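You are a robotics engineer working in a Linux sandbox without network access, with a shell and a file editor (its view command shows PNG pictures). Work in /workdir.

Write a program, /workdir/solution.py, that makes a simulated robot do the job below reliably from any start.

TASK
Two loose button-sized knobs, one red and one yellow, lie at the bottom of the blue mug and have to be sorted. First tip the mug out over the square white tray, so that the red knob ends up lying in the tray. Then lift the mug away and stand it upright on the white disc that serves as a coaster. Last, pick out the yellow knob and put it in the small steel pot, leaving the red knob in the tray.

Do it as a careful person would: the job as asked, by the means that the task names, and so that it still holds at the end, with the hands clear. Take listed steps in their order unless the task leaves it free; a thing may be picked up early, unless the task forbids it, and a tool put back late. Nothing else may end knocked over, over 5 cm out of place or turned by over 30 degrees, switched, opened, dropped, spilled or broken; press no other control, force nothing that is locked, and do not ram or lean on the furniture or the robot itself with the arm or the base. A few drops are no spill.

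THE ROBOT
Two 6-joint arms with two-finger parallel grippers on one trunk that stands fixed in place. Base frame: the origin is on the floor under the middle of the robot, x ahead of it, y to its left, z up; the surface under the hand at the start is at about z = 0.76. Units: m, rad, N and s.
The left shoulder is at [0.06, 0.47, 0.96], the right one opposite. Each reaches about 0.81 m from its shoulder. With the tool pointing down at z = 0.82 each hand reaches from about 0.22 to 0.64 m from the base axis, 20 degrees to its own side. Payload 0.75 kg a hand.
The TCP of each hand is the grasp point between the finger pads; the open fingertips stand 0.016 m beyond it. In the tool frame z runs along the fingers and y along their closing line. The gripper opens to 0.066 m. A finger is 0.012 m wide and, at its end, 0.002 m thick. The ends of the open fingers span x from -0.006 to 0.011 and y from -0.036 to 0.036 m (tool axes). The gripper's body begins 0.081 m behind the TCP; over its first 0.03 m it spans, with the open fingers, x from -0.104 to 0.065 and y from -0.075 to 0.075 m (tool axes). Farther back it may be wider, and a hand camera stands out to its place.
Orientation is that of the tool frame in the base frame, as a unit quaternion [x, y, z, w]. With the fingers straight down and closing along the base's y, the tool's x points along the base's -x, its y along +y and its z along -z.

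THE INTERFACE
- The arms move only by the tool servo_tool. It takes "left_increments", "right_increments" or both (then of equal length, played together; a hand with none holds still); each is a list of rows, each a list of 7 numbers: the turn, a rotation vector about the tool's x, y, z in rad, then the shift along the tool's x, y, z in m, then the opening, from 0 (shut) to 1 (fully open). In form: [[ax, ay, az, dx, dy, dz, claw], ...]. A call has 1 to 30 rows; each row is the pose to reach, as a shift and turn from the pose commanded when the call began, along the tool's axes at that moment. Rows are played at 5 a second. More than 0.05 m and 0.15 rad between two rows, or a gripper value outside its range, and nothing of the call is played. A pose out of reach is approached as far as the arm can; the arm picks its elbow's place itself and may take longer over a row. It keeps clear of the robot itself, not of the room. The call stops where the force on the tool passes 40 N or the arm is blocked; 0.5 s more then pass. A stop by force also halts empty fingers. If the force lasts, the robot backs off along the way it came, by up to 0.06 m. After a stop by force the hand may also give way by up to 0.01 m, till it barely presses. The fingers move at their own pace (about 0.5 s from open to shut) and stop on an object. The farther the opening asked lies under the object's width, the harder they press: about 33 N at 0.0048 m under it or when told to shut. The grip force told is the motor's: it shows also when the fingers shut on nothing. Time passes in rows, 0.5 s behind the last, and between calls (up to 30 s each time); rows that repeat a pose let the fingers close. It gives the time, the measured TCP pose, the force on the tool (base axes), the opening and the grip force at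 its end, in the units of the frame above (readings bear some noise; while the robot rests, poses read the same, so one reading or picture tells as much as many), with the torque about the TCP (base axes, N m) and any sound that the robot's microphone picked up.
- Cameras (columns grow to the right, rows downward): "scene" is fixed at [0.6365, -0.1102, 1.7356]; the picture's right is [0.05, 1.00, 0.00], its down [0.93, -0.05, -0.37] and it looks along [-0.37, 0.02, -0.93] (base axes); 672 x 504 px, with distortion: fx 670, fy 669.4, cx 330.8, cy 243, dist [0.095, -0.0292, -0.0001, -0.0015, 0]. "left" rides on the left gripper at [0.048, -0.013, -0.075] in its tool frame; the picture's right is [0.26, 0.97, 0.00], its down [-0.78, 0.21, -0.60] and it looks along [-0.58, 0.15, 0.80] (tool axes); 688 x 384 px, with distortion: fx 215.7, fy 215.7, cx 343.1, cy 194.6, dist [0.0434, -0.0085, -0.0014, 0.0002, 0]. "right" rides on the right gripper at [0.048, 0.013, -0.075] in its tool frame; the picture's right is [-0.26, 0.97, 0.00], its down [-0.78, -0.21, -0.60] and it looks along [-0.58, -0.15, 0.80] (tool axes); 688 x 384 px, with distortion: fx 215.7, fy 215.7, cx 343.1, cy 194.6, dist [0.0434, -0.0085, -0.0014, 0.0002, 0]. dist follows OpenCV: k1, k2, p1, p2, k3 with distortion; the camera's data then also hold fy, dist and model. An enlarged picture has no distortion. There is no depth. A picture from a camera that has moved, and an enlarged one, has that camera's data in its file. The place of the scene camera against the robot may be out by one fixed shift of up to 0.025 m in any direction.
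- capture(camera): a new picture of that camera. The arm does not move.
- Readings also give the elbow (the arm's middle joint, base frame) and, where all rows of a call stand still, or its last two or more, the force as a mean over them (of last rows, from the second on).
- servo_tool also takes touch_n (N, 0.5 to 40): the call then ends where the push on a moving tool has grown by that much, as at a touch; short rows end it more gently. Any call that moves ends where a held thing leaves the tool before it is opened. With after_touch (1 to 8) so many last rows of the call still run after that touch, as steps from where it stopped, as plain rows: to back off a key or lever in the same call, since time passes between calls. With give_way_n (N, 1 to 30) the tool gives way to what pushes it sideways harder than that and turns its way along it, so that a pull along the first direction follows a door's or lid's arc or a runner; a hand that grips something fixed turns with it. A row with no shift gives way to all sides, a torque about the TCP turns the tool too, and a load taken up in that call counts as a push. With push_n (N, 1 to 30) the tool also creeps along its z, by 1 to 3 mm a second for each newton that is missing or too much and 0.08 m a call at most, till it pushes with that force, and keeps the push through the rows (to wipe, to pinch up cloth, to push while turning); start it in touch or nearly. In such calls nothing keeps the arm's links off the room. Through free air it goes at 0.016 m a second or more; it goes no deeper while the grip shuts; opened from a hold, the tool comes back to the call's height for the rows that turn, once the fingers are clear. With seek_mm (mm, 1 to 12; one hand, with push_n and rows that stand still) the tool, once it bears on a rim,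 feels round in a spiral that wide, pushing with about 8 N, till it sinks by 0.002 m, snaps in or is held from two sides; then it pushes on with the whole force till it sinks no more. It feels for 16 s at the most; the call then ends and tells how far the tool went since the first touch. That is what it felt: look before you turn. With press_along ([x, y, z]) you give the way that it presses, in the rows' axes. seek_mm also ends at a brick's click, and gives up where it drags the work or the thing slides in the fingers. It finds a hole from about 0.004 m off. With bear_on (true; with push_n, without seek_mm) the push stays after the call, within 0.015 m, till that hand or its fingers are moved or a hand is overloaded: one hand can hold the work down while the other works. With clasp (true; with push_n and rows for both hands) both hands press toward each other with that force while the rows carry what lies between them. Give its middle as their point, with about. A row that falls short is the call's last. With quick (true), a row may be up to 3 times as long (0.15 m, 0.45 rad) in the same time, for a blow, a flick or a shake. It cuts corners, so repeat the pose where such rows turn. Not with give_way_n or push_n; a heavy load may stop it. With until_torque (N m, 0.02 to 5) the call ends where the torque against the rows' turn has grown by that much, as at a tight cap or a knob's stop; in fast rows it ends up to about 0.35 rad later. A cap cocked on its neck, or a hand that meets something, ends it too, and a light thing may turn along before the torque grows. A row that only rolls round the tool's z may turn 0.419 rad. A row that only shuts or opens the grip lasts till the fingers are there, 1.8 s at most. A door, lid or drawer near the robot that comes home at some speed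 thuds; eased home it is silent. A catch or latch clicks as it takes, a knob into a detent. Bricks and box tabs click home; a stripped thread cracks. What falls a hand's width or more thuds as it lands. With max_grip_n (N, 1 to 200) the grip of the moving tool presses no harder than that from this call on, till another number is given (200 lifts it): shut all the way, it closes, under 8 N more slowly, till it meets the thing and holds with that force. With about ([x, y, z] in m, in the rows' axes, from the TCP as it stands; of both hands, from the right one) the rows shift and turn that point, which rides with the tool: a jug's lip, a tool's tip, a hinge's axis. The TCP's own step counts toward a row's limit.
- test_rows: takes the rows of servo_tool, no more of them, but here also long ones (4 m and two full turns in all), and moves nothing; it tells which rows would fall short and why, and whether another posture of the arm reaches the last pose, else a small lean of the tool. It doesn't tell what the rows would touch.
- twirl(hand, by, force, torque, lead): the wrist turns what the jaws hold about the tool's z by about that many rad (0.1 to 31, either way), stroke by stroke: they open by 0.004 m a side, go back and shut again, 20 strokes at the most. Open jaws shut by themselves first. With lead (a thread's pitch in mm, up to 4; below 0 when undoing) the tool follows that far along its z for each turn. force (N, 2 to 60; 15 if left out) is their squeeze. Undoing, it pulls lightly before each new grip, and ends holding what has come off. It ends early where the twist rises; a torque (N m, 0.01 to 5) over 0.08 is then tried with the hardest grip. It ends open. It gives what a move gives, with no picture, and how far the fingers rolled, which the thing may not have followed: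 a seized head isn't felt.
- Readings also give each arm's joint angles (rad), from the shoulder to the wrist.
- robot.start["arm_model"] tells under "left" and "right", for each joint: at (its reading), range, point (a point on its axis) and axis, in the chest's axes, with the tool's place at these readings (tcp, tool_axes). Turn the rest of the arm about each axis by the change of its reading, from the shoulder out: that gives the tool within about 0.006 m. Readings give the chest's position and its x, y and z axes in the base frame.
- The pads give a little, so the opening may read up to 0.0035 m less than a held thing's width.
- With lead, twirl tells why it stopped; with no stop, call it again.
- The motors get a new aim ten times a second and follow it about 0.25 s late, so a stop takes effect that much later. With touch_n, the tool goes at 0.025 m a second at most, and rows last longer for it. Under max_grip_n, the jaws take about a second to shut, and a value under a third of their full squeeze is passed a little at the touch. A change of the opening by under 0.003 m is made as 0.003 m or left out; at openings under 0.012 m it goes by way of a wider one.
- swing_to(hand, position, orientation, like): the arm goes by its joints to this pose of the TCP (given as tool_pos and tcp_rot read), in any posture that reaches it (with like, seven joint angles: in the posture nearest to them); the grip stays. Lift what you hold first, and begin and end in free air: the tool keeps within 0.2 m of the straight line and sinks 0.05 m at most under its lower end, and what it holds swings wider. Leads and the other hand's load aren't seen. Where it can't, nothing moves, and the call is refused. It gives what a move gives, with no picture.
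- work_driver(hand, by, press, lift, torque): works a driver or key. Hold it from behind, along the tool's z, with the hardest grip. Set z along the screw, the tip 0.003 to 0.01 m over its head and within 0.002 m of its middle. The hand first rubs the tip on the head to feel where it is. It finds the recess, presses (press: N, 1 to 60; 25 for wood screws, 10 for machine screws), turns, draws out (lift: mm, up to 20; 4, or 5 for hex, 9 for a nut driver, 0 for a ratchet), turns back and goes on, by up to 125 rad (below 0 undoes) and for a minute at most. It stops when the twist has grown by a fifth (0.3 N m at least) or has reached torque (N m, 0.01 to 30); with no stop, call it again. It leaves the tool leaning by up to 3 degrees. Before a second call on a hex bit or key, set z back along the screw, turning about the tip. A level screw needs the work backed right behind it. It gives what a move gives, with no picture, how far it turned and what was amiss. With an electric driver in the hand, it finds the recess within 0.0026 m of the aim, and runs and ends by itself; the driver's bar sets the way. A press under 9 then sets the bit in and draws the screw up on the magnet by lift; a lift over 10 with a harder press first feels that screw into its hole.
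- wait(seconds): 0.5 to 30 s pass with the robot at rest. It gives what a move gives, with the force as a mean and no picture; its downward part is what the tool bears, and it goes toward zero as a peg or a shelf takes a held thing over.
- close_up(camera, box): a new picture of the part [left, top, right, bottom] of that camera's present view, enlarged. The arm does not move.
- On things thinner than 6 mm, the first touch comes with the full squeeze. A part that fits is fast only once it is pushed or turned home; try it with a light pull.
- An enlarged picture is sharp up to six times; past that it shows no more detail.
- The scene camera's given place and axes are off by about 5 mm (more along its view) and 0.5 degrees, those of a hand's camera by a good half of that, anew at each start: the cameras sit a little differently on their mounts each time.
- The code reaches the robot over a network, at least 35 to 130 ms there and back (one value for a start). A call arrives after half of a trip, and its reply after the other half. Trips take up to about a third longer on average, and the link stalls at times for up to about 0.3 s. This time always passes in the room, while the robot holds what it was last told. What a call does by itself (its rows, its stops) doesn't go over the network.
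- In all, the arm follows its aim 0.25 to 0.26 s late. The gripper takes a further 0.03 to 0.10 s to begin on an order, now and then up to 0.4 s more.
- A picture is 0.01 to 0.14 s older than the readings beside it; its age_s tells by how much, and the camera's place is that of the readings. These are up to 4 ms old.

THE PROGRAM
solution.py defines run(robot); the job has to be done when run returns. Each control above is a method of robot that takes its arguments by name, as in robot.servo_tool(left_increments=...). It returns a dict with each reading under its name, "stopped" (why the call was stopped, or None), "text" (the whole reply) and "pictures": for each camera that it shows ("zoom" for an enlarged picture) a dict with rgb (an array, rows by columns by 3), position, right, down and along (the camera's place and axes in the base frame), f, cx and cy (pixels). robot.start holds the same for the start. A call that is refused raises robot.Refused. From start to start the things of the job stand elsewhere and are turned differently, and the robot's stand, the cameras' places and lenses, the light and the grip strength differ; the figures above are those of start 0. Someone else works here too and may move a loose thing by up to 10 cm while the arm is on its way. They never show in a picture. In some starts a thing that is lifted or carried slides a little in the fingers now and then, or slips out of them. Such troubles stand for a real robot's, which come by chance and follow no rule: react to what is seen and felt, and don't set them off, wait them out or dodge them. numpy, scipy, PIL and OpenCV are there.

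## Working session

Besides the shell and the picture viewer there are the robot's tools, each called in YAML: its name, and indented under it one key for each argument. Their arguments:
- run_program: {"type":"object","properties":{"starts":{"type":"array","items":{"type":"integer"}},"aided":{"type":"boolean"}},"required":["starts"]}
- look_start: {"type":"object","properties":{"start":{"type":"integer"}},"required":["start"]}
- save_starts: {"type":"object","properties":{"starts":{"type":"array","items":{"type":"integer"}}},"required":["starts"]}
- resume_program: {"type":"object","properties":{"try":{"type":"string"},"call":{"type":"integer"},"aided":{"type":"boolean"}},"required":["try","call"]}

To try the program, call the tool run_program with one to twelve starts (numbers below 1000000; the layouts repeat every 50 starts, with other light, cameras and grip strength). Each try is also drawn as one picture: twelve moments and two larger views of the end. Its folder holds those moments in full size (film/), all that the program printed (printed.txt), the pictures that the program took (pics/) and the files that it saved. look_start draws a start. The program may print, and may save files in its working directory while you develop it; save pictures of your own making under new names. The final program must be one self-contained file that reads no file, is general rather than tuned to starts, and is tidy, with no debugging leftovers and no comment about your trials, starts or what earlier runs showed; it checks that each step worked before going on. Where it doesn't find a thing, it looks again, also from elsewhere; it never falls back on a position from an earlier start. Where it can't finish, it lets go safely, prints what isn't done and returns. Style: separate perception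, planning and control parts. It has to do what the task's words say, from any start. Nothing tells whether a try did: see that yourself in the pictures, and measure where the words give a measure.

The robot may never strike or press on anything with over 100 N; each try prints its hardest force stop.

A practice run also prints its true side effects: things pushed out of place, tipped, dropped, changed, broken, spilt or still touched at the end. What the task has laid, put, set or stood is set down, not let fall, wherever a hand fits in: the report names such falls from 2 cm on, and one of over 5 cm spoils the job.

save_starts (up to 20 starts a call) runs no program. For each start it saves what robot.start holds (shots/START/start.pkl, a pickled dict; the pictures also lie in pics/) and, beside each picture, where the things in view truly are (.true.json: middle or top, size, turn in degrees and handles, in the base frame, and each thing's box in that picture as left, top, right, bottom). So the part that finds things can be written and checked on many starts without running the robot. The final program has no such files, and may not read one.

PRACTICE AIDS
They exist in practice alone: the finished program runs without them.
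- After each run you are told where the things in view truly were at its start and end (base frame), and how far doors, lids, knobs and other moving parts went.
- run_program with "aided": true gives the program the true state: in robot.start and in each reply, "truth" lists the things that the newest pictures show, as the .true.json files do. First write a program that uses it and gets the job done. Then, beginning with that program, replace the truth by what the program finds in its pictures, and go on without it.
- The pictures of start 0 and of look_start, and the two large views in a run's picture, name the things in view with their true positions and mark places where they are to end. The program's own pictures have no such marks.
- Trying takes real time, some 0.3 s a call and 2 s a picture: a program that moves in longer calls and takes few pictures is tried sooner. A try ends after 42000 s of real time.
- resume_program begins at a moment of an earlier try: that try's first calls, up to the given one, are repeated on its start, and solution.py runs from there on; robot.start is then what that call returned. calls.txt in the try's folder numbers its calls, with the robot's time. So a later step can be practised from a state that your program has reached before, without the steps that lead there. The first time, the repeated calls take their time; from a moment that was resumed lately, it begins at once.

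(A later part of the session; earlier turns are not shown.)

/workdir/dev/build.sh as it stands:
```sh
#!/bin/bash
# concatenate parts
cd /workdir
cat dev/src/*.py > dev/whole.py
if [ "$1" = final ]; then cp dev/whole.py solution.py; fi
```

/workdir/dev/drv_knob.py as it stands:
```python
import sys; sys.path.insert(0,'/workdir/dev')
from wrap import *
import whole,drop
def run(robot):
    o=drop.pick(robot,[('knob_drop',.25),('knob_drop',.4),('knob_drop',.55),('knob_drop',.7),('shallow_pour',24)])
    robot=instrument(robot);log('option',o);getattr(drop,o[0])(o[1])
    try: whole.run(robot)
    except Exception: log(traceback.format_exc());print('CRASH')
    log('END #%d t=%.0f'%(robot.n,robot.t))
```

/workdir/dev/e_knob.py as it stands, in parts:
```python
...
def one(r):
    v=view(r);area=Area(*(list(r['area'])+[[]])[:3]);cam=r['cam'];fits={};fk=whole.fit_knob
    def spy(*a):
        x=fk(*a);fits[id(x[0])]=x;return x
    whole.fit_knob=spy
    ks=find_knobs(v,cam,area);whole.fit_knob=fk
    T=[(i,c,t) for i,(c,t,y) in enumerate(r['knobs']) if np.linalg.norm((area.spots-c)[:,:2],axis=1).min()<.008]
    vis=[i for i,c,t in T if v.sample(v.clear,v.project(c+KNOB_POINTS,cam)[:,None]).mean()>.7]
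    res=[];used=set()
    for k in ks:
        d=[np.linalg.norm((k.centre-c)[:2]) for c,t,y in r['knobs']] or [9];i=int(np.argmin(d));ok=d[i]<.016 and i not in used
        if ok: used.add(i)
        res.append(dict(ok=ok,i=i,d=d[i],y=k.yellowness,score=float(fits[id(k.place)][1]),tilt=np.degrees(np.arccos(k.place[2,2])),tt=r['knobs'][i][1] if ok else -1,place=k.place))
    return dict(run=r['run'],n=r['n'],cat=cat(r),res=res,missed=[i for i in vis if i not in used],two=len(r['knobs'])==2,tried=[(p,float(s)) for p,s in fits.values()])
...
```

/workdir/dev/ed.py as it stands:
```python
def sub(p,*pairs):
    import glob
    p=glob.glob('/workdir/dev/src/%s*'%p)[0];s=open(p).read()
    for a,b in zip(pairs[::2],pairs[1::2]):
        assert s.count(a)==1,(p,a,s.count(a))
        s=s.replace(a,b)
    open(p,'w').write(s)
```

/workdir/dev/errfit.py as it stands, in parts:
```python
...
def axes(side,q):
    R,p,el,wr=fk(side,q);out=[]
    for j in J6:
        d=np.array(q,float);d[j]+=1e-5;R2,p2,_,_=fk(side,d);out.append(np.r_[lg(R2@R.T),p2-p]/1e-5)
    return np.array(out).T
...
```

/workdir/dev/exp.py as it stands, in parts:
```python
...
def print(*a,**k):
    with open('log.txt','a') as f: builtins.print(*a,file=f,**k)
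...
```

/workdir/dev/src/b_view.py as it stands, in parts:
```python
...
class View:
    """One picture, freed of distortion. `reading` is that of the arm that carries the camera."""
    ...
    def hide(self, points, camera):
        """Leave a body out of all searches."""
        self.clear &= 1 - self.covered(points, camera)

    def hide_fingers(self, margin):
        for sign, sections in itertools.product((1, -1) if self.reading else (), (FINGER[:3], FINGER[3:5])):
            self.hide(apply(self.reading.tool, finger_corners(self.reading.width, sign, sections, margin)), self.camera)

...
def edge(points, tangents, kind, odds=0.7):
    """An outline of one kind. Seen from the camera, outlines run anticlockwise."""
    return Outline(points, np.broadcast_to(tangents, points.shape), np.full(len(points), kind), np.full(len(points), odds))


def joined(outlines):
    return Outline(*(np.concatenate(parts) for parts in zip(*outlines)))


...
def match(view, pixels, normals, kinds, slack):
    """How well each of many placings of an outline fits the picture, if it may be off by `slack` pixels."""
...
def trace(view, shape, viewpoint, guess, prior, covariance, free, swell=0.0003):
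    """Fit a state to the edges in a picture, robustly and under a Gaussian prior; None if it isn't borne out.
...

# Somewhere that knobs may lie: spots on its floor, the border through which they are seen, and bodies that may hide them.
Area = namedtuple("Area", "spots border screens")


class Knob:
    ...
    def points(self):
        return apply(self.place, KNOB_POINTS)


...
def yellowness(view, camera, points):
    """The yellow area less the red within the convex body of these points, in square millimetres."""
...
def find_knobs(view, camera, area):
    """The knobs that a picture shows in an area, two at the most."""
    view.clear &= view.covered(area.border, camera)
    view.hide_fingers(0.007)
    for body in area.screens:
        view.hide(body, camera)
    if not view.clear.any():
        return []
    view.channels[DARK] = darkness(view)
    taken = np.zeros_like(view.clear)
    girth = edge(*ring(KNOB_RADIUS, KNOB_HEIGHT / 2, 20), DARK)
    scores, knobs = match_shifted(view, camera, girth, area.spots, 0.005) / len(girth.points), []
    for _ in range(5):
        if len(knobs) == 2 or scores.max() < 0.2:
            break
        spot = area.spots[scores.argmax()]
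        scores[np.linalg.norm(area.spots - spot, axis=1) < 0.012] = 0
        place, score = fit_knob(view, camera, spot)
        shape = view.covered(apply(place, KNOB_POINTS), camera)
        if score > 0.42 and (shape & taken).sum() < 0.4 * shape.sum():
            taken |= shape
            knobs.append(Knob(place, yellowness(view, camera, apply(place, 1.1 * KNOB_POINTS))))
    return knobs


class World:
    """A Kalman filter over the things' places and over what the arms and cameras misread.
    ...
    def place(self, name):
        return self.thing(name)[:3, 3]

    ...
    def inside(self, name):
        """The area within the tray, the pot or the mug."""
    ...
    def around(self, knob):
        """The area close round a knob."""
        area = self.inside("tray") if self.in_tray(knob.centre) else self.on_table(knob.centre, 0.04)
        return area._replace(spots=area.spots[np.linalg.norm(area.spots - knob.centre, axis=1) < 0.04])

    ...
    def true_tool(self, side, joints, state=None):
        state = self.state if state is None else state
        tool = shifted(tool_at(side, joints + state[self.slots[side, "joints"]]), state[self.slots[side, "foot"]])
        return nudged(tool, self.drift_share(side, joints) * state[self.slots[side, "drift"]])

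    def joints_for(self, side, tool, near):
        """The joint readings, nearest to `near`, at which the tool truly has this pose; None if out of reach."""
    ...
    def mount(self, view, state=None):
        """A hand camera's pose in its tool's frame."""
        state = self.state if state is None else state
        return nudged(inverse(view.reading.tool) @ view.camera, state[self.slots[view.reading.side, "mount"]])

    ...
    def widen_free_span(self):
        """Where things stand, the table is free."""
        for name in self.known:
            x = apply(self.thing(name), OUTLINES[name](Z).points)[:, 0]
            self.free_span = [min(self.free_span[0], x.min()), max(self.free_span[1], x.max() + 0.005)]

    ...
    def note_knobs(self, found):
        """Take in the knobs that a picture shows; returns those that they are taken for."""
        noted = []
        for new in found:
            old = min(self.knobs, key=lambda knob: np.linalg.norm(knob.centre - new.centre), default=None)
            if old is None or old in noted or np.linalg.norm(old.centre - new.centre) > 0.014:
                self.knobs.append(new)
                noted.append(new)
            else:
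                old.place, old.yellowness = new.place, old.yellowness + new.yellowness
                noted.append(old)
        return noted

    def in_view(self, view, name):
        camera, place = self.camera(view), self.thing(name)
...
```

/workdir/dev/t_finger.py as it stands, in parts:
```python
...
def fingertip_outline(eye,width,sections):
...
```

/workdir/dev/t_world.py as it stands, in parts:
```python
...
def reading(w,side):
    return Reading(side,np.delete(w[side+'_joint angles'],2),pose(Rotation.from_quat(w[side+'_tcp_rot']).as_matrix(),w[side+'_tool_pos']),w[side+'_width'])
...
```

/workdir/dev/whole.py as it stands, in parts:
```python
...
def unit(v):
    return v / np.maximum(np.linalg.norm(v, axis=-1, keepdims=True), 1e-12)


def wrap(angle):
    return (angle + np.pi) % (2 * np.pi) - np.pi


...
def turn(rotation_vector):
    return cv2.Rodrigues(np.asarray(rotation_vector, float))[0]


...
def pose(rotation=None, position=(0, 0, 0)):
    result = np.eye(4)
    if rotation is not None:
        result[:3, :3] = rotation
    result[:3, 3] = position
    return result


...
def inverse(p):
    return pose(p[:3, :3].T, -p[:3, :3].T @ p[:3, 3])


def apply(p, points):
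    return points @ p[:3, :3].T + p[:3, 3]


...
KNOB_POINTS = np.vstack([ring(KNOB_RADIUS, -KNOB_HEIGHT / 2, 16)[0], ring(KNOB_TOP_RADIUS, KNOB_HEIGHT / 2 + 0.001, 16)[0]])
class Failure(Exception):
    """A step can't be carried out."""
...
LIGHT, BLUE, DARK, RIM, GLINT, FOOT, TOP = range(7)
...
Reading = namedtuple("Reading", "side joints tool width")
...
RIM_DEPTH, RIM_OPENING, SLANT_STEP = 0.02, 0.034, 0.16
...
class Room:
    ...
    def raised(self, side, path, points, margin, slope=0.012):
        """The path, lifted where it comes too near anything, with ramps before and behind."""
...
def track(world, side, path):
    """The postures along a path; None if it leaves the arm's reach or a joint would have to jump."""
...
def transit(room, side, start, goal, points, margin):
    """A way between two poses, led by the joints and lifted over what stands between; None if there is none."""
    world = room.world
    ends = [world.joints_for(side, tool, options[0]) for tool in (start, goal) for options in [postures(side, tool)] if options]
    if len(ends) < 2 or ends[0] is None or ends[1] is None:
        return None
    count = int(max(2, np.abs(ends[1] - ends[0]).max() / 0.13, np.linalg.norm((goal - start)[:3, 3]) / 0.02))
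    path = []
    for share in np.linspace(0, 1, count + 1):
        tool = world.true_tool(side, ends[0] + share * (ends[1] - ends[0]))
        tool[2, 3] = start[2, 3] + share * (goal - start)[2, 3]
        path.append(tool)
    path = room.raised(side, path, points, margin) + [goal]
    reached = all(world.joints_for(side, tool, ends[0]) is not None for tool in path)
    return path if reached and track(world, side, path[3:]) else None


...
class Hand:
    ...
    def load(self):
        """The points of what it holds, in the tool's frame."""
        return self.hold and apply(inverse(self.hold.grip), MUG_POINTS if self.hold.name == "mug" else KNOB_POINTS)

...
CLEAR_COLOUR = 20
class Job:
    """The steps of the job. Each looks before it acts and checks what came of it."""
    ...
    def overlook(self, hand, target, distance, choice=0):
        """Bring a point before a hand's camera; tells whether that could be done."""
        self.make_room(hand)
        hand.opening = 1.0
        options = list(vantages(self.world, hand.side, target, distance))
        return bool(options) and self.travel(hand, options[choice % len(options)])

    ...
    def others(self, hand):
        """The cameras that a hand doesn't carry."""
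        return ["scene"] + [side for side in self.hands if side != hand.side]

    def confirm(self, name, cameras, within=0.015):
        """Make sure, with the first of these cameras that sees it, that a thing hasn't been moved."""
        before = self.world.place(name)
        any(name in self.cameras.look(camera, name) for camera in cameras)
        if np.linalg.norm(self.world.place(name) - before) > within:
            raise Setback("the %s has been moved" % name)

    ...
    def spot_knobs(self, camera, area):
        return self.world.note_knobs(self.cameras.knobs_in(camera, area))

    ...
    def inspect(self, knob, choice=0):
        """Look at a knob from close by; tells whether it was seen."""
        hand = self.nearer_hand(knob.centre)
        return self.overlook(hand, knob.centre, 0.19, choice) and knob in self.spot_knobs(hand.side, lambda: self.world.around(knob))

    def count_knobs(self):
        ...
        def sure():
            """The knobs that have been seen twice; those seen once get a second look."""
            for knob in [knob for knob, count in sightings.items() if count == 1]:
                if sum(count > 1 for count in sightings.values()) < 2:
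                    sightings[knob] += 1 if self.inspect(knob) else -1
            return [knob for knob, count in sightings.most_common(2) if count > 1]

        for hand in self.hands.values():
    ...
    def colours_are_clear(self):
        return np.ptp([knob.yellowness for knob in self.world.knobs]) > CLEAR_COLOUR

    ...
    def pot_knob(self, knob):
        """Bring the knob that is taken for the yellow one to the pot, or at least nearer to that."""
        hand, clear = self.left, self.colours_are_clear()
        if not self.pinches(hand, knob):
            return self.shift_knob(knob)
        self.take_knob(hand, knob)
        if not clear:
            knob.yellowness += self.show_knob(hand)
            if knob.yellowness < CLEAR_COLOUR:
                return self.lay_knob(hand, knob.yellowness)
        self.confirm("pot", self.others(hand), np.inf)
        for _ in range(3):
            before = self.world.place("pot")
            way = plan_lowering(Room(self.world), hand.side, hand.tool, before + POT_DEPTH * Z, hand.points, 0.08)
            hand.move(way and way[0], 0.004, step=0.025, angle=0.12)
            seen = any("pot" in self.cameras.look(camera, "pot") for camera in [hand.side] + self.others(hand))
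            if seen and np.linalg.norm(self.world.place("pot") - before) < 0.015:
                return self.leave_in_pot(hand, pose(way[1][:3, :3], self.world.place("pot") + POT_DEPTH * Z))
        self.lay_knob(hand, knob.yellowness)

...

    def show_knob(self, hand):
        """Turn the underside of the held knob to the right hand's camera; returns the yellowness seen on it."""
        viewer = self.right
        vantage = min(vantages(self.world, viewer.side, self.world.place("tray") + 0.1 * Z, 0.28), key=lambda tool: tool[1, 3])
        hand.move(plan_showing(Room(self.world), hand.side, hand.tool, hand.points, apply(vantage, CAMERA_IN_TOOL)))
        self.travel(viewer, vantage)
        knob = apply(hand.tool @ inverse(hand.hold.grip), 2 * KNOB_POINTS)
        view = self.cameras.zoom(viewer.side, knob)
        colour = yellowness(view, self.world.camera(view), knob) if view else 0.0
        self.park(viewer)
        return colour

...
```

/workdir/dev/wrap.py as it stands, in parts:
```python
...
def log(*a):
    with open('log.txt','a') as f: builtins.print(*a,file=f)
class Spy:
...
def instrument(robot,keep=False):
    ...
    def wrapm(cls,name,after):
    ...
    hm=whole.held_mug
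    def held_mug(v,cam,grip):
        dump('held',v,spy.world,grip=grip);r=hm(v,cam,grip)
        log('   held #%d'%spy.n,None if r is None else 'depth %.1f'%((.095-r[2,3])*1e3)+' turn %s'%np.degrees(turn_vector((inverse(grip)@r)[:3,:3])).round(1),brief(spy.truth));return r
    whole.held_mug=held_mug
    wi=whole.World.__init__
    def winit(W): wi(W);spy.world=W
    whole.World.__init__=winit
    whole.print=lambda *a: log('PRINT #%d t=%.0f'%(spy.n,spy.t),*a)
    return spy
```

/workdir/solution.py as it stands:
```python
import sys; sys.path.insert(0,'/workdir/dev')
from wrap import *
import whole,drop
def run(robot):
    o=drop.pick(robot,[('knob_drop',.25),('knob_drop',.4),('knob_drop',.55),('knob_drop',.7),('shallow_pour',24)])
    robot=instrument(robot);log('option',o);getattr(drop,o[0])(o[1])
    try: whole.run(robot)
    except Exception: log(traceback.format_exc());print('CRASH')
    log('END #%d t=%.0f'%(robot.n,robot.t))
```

```bash
cd /workdir && grep -n "FINGER\|finger_corners" dev/src/*.py | cut -c1-150; cat > /tmp/e2.py <<'EOF'
import sys; sys.path.insert(0,'/workdir/dev')
from ed import sub
sub('a_',
'''CAMERA_IN_TOOL = ''','''# Cross-sections of a finger in the tool's frame: z, its span in x, and its span outward from the half opening.
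FINGER = np.array([[0.016, -0.0012, 0.0084, 0, 0.0024], [-0.01, -0.0103, 0.0138, 0.0026, 0.0134], [-0.036, -0.0194, 0.0192, 0, 0.024],
                   [-0.047, -0.026, 0.026, 0, 0.026], [-0.072, -0.026, 0.026, 0, 0.026], [-0.081, -0.026, 0.026, 0, 0.042]])
FINGERTIP, TIP_HALF_WIDTH = np.array([0.0036, 0, 0.016]), 0.005
CAMERA_IN_TOOL = ''',
'''def ring(radius''','''def finger_corners(width, sign, sections, margin=0.0):
    return np.array([[x, sign * (width / 2 + y), z + margin] for z, low, high, inner, outer in sections
                     for x in (low - margin, high + margin) for y in (inner - margin, outer + margin)])


def ring(radius''')
sub('b_',
'''# Cross-sections of a finger: place along the tool's z, half width, thickness.
FINGER = [(0.016, 0.005, 0.002), (-0.01, 0.011, 0.010), (-0.036, 0.019, 0.019),
          (-0.047, 0.026, 0.026), (-0.072, 0.026, 0.026), (-0.081, 0.026, 0.042)]

''','',
'''def finger_corners(width, sign, sections, margin=0.0):
    return np.array([[x, sign * (width / 2 + y), z + margin] for z, half, thick in sections
                     for x in (-half - margin, half + margin) for y in (-margin, thick + margin)])


''','',
'''        self.hide_fingers(0.0035)
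''','',
'''    def hide_fingers(self, margin):
        for sign, sections in itertools.product((1, -1) if self.reading else (), (FINGER[:3], FINGER[3:5])):
            self.hide(apply(self.reading.tool, finger_corners(self.reading.width, sign, sections, margin)), self.camera)
''','''    def hide_fingers(self, mount):
        """Leave the fingers before a hand's camera out of all searches."""
        for sign, sections in itertools.product((1, -1), (FINGER[:3], FINGER[2:5])):
            self.hide(finger_corners(self.reading.width, sign, sections, 0.002), mount)
''',
'''    view.hide_fingers(0.007)
''','',
'''OUTLINES = {''','''def fingertip_outline(eye, width):
    """Both fingertips before a light ground, in the tool's frame."""
    parts = []
    for sign in (1, -1):
        corners = finger_corners(width, sign, FINGER[:2])
        seen = ((corners - eye)[:, :2] / (corners - eye)[:, 2:]).astype(np.float32)
        hull = corners[cv2.convexHull(seen, returnPoints=False)[:, 0]]
        for a, b in zip(hull, np.roll(hull, -1, axis=0)):
            if max(a[2], b[2]) > 0:
                steps = np.arange(0.0015, np.linalg.norm(b - a) - 0.001, 0.0015)
                parts.append(edge(a + steps[:, None] * unit(b - a), unit(b - a), LIGHT, 0.85))
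    return joined(parts)


OUTLINES = {''',
'''np.r_[np.full(3, 0.005), np.full(3, 0.0015)]''','''np.r_[np.full(3, 0.005), np.full(3, 0.003)]''',
'''    def plausible(self''','''    def fit_fingers(self, view):
        """Learn how a hand's camera sits from where the fingertips show in it; tells whether they did."""
        slots = self.slots[view.reading.side, "mount"]
        outline = fingertip_outline(CAMERA_IN_TOOL, view.reading.width)
        guesses = np.tile(self.state, (121, 1))
        guesses[:, slots[3:5]] = list(itertools.product(np.linspace(-0.01, 0.01, 11), repeat=2))
        pixels, normals = zip(*(view.normals(outline.points, outline.tangents, self.mount(view, guess)) for guess in guesses))
        best = guesses[match(view, np.array(pixels), np.array(normals), outline.kinds, 5).argmax()]
        result = trace(view, lambda eye: fingertip_outline(eye, view.reading.width), lambda trial: self.mount(view, trial),
                       best, self.state, self.covariance, slots, 0.0001)
        if result:
            self.state, self.covariance = result
        return bool(result)

    def plausible(self''',
'''fingertip_outline(CAMERA_IN_TOOL, view.reading.width)''','''fingertip_outline(self.mount(view)[:3, 3], view.reading.width)''')
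sub('c_',
'''    levels = np.linspace(FINGER[0][0], FINGER[-1][0], 16)
    table = np.array(FINGER[::-1]).T
    sections = [(z, np.interp(z, table[0], table[1]), np.interp(z, table[0], table[2])) for z in levels]
''','''    levels = np.linspace(FINGER[0, 0], FINGER[-1, 0], 16)
    sections = np.array([np.interp(-levels, -FINGER[:, 0], values) for values in FINGER.T]).T
''',
'(RIM_DEPTH + FINGER[0][0]) / 2','(RIM_DEPTH + FINGERTIP[2]) / 2',
'np.cos(slant) - FINGER[0][0])','np.cos(slant) - FINGERTIP[2])',
'(RIM_DEPTH + FINGER[0][0]) * np.sin','(RIM_DEPTH + FINGERTIP[2]) * np.sin',
'share * inward), FINGER[0][0])','share * inward), FINGERTIP[2])',
'''    tip, half, _ = FINGER[0]
    beyond = (middle[2] - knob.points[:, 2].min() - 0.003 - half * abs(axes[2, 0])) / -axes[2, 2]
    return pose(axes, middle + (beyond - tip) * axes[:, 2])
''','''    beyond = (middle[2] - knob.points[:, 2].min() - 0.003 - TIP_HALF_WIDTH * abs(axes[2, 0])) / -axes[2, 2]
    return pose(axes, middle + axes @ (beyond * Z - FINGERTIP))
''',
'top - FINGER[0][0] * axes[:, 2] + FINGER[0][1] * abs(axes[2, 0]) * Z','top - axes @ FINGERTIP + TIP_HALF_WIDTH * abs(axes[2, 0]) * Z')
sub('d_',
'''    def view(self, name, box=None):
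        if box is None:''','''    def picture(self, name, box=None):
        if box is None:''',
'''        return View(picture, self.hands[name].reading if name in self.hands else None)
''','''        return View(picture, self.hands[name].reading if name in self.hands else None)

    def view(self, name, box=None):
        view = self.picture(name, box)
        if view.reading:
            view.hide_fingers(self.world.mount(view))
        return view
''')
sub('e_',
'''        self.world.widen_free_span()

    def unconfirmed''','''        self.world.widen_free_span()
        for hand in (self.left, self.right):
            self.calibrate(hand)

    def calibrate(self, hand):
        """Let a hand's camera see its fingertips before the tray's white floor."""
        for choice in range(3):
            self.confirm("tray", self.others(hand), np.inf)
            if self.overlook(hand, self.world.place("tray"), 0.15, choice) and self.world.fit_fingers(self.cameras.picture(hand.side)):
                return

    def unconfirmed''')
EOF
python3 /tmp/e2.py && dev/build.sh && cat > /tmp/t3.py <<'EOF'
import sys; sys.path.insert(0,'/workdir/dev')
from replay import *
np.set_printoptions(precision=1,suppress=True,linewidth=200)
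out=pickle.load(open('/tmp/fing.pkl','rb'));R=[]
for o in out:
    pic=dict(o[2]);pic['rgb']=cv2.imdecode(pic['rgb'],1);v=View(pic,Reading(*o[3]));W=World();ok=W.fit_fingers(v);s=W.slots['left','mount']
    R.append((o[0][4:],ok,W.state[s][3:]*1e3));sd=np.sqrt(np.diag(W.covariance)[s])*1e3
print(sum(r[1] for r in R),len(R),sd)
for a,b in zip(R,R[1:]):
    if a[0]==b[0] and a[1] and b[1]: print(a[2]-b[2],end=' ')
EOF
python3 /tmp/t3.py
```

```text
dev/src/b_view.py:11:FINGER = [(0.016, 0.005, 0.002), (-0.01, 0.011, 0.010), (-0.036, 0.019, 0.019),
dev/src/b_view.py:21:def finger_corners(width, sign, sections, margin=0.0):
dev/src/b_view.py:72:        for sign, sections in itertools.product((1, -1) if self.reading else (), (FINGER[:3], FINGER[3:5])):
dev/src/b_view.py:73:            self.hide(apply(self.reading.tool, finger_corners(self.reading.width, sign, sections, margin)), self.camera)
dev/src/c_plan.py:31:    levels = np.linspace(FINGER[0][0], FINGER[-1][0], 16)
dev/src/c_plan.py:32:    table = np.array(FINGER[::-1]).T
dev/src/c_plan.py:34:    return np.vstack([finger_corners(width, sign, sections) for sign in (1, -1)])
dev/src/c_plan.py:169:    outward, half = heading(azimuth), (RIM_DEPTH + FINGER[0][0]) / 2
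dev/src/c_plan.py:172:    return pose(axes, middle + (half * np.cos(slant) - FINGER[0][0]) * axes[:, 2])
dev/src/c_plan.py:197:    return (RIM_DEPTH + FINGER[0][0]) * np.sin(slant)
dev/src/c_plan.py:230:        path = [backed(pose(pointing(bearing(mug[:3, 2]) + about_face + share * angle, lean), tips + share * inward), FINGER[0][
dev/src/c_plan.py:319:    tip, half, _ = FINGER[0]
dev/src/c_plan.py:357:        tool = pose(axes, top - FINGER[0][0] * axes[:, 2] + FINGER[0][1] * abs(axes[2, 0]) * Z)
52 65 [4.4 4.7 4.  0.5 0.5 1.1]
[ 0.3  0.4 -0.1] [-0.5  0.3  0.6] [0.1 0.6 0.3] [ 0.5 -0.4 -0.1] [-0.3 -0.2  0.3] [-0.2  0.2  0.1] [ 0.8 -0.1  0.4] [ 0.2 -0.1  0.1] [-0.3 -0.3  0.2] [ 0.2 -0.6  0.5] [-0.4  0.2 -0. ] [-0.6  0.1 -0.3] [ 0.6 -0.3 -1.2] [ 0.  -0.4 -0.1] [-0.1  0.2 -0.1] [-0.7  0.3 -0.5] [ 0.3 -0.4 -0.8] 
```

```bash
cd /workdir && python3 dev/e_knob.py && python3 - <<'EOF'
import pickle,numpy as np
out=pickle.load(open('/tmp/eknob.pkl','rb'))
print(sorted((round(x['score'],2),o['cat'],o['run'].replace('_start','s')+':%d'%o['n']) for o in out for x in o['res'] if x['ok'] and x['score']<.56))
EOF
```

```text
cup-mid 70 hits 34 err 1.3 score p10 0.86 stance ok 0.88 
   FP 5 021s13:368(0.45) 025s62:164(0.44) 032s101:115(0.43) 032s101:519(0.42) 032s66:92(0.43) 
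   miss 1 032s66:121
table-mid 42 hits 8 err 1.2 score p10 0.79 stance ok 1.00 
   FP 6 032s101:172(0.48) 032s101:172(0.50) 032s65:216(0.50) 032s65:532(0.42) 032s65:532(0.45) 032s69:204(0.48) 
   miss 0 
table-near 5 hits 5 err 4.5 score p10 0.44 stance ok 1.00 
   FP 2 032s101:485(0.50) 032s69:438(0.44) 
   miss 0 
tray-far 196 hits 262 err 1.3 score p10 0.64 stance ok 0.92 
   FP 4 024s60:170(0.47) 025s60:94(0.47) 025s60:172(0.43) 032s102:517(0.56) 
   miss 3 021s15:118 025s62:120 025s62:157
tray-mid 136 hits 104 err 1.2 score p10 0.68 stance ok 0.92 
   FP 5 032s101:133(0.47) 032s101:343(0.49) 032s68:107(0.46) 032s68:107(0.44) 032s68:121(0.48) 
   miss 0 
tray-near 78 hits 85 err 1.8 score p10 0.64 stance ok 0.81 
   FP 1 032s101:90(0.42) 
   miss 0 
tray-scene 98 hits 112 err 1.2 score p10 0.77 stance ok 0.92 
   FP 13 021s54:86(0.58) 021s54:130(0.61) 021s54:188(0.59) 021s54:239(0.58) 021s54:290(0.58) 021s54:329(0.57) 021s54:383(0.59) 
   miss 5 021s54:86 021s54:130 021s54:188 021s54:648 025s60:92
[(0.42, 'tray-far', '025s52:149'), (0.42, 'tray-far', '025s52:179'), (0.43, 'tray-far', '032s68:230'), (0.43, 'tray-scene', '021s54:687'), (0.44, 'table-near', '032s69:208'), (0.44, 'tray-far', '021s54:727'), (0.44, 'tray-far', '032s67:174'), (0.44, 'tray-far', '032s68:181'), (0.45, 'table-near', '032s69:438'), (0.45, 'tray-far', '021s15:84'), (0.45, 'tray-mid', '032s101:133'), (0.46, 'tray-scene', '021s54:648'), (0.47, 'tray-scene', '024s60:86'), (0.48, 'tray-far', '025s62:118'), (0.48, 'tray-far', '025s62:155'), (0.48, 'tray-scene', '022s54:86'), (0.49, 'tray-far', '032s101:84'), (0.49, 'tray-scene', '022s54:117'), (0.49, 'tray-scene', '024s60:174'), (0.52, 'tray-far', '021s10:122'), (0.52, 'tray-far', '021s10:161'), (0.52, 'tray-far', '032s101:84'), (0.52, 'tray-mid', '032s69:132'),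 (0.53, 'tray-far', '021s10:188'), (0.53, 'tray-far', '022s15:87'), (0.53, 'tray-near', '032s68:193'), (0.54, 'tray-near', '021s54:695'), (0.54, 'tray-near', '022s15:96'), (0.55, 'tray-near', '032s68:190')]
```

```bash
cd /workdir && cat > /tmp/e3.py <<'EOF'
import sys; sys.path.insert(0,'/workdir/dev')
from ed import sub
sub('b_',
'''# Somewhere that knobs may lie: spots on its floor, the border through which they are seen, and bodies that may hide them.
Area = namedtuple("Area", "spots border screens")''','''# Somewhere that knobs may lie: spots on its floor, the border through which they are seen,
# bodies that may hide them, and how well a knob has to fit the picture there.
Area = namedtuple("Area", "spots border screens least_fit", defaults=[0.55])''',
'score > 0.42 and','score > area.least_fit and',
'''axis=1) < 0.04])''','''axis=1) < 0.04], least_fit=0.42)''',
'''                noted.append(old)
        return noted''','''                noted.append(old)
        self.knobs = [knob for knob in self.knobs
                      if knob in noted or all(np.linalg.norm(knob.centre - other.centre) > 0.012 for other in noted)]
        return noted''')
sub('c_',
'''    """A way between two poses, led by the joints and lifted over what stands between; None if there is none."""''',
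'''    """A way between two poses, lifted over what stands between; None if there is none.

    The joints lead the tool's turn. Its way is straight if the arm allows, and else led by the joints too.
    """''',
'''    path = []
    for share in np.linspace(0, 1, count + 1):
        tool = world.true_tool(side, ends[0] + share * (ends[1] - ends[0]))
        tool[2, 3] = start[2, 3] + share * (goal - start)[2, 3]
        path.append(tool)
    path = room.raised(side, path, points, margin) + [goal]
    reached = all(world.joints_for(side, tool, ends[0]) is not None for tool in path)
    return path if reached and track(world, side, path[3:]) else None
''','''    for straight in ([0, 1, 2], [2]):
        path = []
        for share in np.linspace(0, 1, count + 1):
            tool = world.true_tool(side, ends[0] + share * (ends[1] - ends[0]))
            tool[straight, 3] = (start + share * (goal - start))[straight, 3]
            path.append(tool)
        path = room.raised(side, path, points, margin) + [goal]
        if all(world.joints_for(side, tool, ends[0]) is not None for tool in path) and track(world, side, path[3:]):
            return path
    return None
''')
sub('e_',
'''                if sum(count > 1 for count in sightings.values()) < 2:
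                    sightings[knob] += 1 if self.inspect(knob) else -1
            return [knob for knob, count in sightings.most_common(2) if count > 1]
''','''                if knob in world.knobs and sum(sightings[other] > 1 for other in world.knobs) < 2:
                    sightings[knob] += 1 if self.inspect(knob) else -1
            return [knob for knob, count in sightings.most_common() if count > 1 and knob in world.knobs][:2]
''',
'''        hand, clear = self.left, self.colours_are_clear()
''','''        # Where two knobs touch, the colour of one may have been put down to the other.
        hand, clear = self.left, self.colours_are_clear() and np.ptp([k.centre for k in self.world.knobs], axis=0).max() > 0.03
''',
'''            knob.yellowness += self.show_knob(hand)
''','''            knob.yellowness = self.held_colour(hand)
''',
'''    def show_knob(self, hand):''','''    def held_colour(self, hand):
        """How much yellower the held knob is than the other, seen afresh now that they are apart."""
        other = self.world.knobs[0]
        other.yellowness = 0.0
        for camera in self.others(hand):
            self.spot_knobs(camera, lambda: self.world.around(other))
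        view = self.cameras.view(hand.side)
        colour = yellowness(view, self.world.mount(view), apply(inverse(hand.hold.grip), 1.2 * KNOB_POINTS)) - other.yellowness
        return colour if abs(colour) > CLEAR_COLOUR else colour + self.show_knob(hand)

    def show_knob(self, hand):''')
EOF
python3 /tmp/e3.py && dev/build.sh && sed -i "s/area=Area(\*(list(r\['area'\])+\[\[\]\])\[:3\])/area=Area(*(list(r['area'])+[[]])[:3],.42 if len(r['area'][0])<600 and cat(r)[:3]!='cup' else .55)/" dev/e_knob.py && python3 dev/e_knob.py && cat dev/t_seq.py | head -60
```

```text
cup-mid 70 hits 34 err 1.3 score p10 0.86 stance ok 0.88 
   FP 0  
   miss 1 032s66:121
table-mid 42 hits 8 err 1.2 score p10 0.79 stance ok 1.00 
   FP 2 032s65:216(0.50) 032s69:204(0.48) 
   miss 0 
table-near 5 hits 5 err 4.5 score p10 0.44 stance ok 1.00 
   FP 2 032s101:485(0.50) 032s69:438(0.44) 
   miss 0 
tray-far 196 hits 247 err 1.3 score p10 0.69 stance ok 0.91 
   FP 1 032s102:517(0.56) 
   miss 7 021s10:122 021s10:161 021s10:188 021s15:118 025s62:120 025s62:157 032s101:84
tray-mid 136 hits 103 err 1.2 score p10 0.68 stance ok 0.93 
   FP 0  
   miss 0 
tray-near 78 hits 85 err 1.8 score p10 0.64 stance ok 0.81 
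   FP 1 032s101:90(0.42) 
   miss 0 
tray-scene 98 hits 106 err 1.2 score p10 0.79 stance ok 0.97 
   FP 13 021s54:86(0.58) 021s54:130(0.61) 021s54:188(0.59) 021s54:239(0.58) 021s54:290(0.58) 021s54:329(0.57) 021s54:383(0.59) 
   miss 8 021s54:86 021s54:130 021s54:188 021s54:648 021s54:687 022s54:86 022s54:117 025s60:92
"""replay all looks of runs through a fresh filter"""
import os;os.environ['OMP_NUM_THREADS']=os.environ['OPENBLAS_NUM_THREADS']='1'
import sys; sys.path.insert(0,'/workdir/dev')
from replay import *
cv2.setNumThreads(1)
from multiprocessing import Pool
def one(d):
    d,_,show=d.partition(':');show=[int(a) for a in show.split(',') if a];ims=[]
    W=World();c=Counter();jumps=[];miss=[];T={}
    for r in looks(d,'look'):
        if r['n']>int(os.environ.get('UPTO',100)): break
        if show and r['n']>max(show): break
        R,v=r['W'],r['v'];T.update(truths(r['truth'] or []))
        if 'mug' not in R.known and r['n']>12: W.known.discard('mug')
        elif 'mug' in R.known and r['n']>12 and ('mug' not in W.known):
            s=R.slots['mug'];W.assume('mug',R.state[s]+np.r_[(W.place('tray')-R.place('tray'))[:2],0],np.sqrt(np.diag(R.covariance)[s]))
        before=W.camera(v);seen=W.observe(v,[n for n in r['wanted'] if r['n']>12 or len(W.witnesses[n])<2]+[n for n in OUTLINES if n not in W.known and r['n']<12]);c.update(seen)
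        cam=W.camera(v)
        if r['n'] in show: ims.append(cv2.resize(draw(W,v,seen),(688,384)))
        for n in W.known-seen:
            o=placed(W.outline(n,apply(inverse(W.thing(n)),cam[:3,3]),W.state),W.thing(n))
            if len(o.points)>20 and v.sample(v.clear,v.project(o.points,cam)[:,None]).mean()>.7: miss.append('%s%d%s'%((v.reading.side if v.reading else 's')[0],r['n'],n[0]))
        if v.reading and r['n']>10: jumps.append(np.linalg.norm((cam-before)[:3,3])*1e3)
    return d.split('/')[-1],c,miss,jumps,err(W,{'tray':T['tray']}),ims
if __name__=='__main__':
    ds=sum([['/workdir/runs/'+a] if ':' in a else sorted(glob.glob('/workdir/runs/%s*'%a)) for a in sys.argv[1:]],[]);I=[];tot=Counter();nm=0;J=[]
    for d,c,miss,j,e,ims in Pool(2).imap(one,ds):
        I+=ims;tot+=c;nm+=len(miss);J+=j;print(d,e,'jump max %.0f'%max(j+[0]),' '.join(miss))
    print(dict(tot),'missed',nm,'jump rms %.2f'%np.sqrt(np.mean(np.square(J))))
    if I:
        if len(I)%2: I.append(I[0]*0)
        cv2.imwrite('/tmp/m.png',np.vstack([np.hstack(I[i:i+2]) for i in range(0,len(I),2)])[...,::-1])
```

```bash
cd /workdir && cat > /tmp/e4.py <<'EOF'
import sys; sys.path.insert(0,'/workdir/dev')
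from ed import sub
sub('e_',
'''        other = self.world.knobs[0]
        other.yellowness = 0.0
        for camera in self.others(hand):
            self.spot_knobs(camera, lambda: self.world.around(other))
        view = self.cameras.view(hand.side)
        colour = yellowness(view, self.world.mount(view), apply(inverse(hand.hold.grip), 1.2 * KNOB_POINTS)) - other.yellowness
''','''        for other in self.world.knobs:
            other.yellowness = 0.0
        for camera in self.others(hand):
            self.spot_knobs(camera, lambda: self.world.inside("tray"))
        view = self.cameras.view(hand.side)
        colour = yellowness(view, self.world.mount(view), 1.2 * (hand.load - hand.load.mean(axis=0)) + hand.load.mean(axis=0))
        colour -= sum(other.yellowness for other in self.world.knobs)
''',
'1.2 * (hand.load - hand.load.mean(axis=0)) + hand.load.mean(axis=0))','apply(inverse(hand.hold.grip), 1.2 * KNOB_POINTS))')
EOF
python3 /tmp/e4.py && dev/build.sh && python3 - <<'EOF'
s=open('/workdir/dev/wrap.py').read()
s=s.replace("""    whole.print=lambda *a: log('PRINT #%d t=%.0f'%(spy.n,spy.t),*a)
""","""    said=Counter()
    def say(*a):
        log('PRINT #%d t=%.0f'%(spy.n,spy.t),*a);said[a[0]]+=1
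        if said[a[0]]>2 and a[0].startswith('Try'): raise whole.Failure('dev: looping')
    whole.print=say
    wrapm(whole.World,'fit_fingers',lambda W,a,k,r,dt: log('   fingers #%d'%spy.n,a[0].reading.side,r,(W.state[W.slots[a[0].reading.side,'mount']]*1e3).round(1)))
    hc=whole.Job.held_colour
    def held_colour(j,h): r=hc(j,h);log('   held colour %.0f'%r,[round(k.yellowness) for k in j.world.knobs]);return r
    whole.Job.held_colour=held_colour
""")
open('/workdir/dev/wrap.py','w').write(s)
s=open('/workdir/dev/drv_knob.py').read().replace(",('shallow_pour',24)",",('knob_drop',.62)").replace("('knob_drop',.25),","")
open('/workdir/dev/drv_knob.py','w').write(s)
EOF
cp dev/drv_knob.py solution.py
```

```text
(no output)
```

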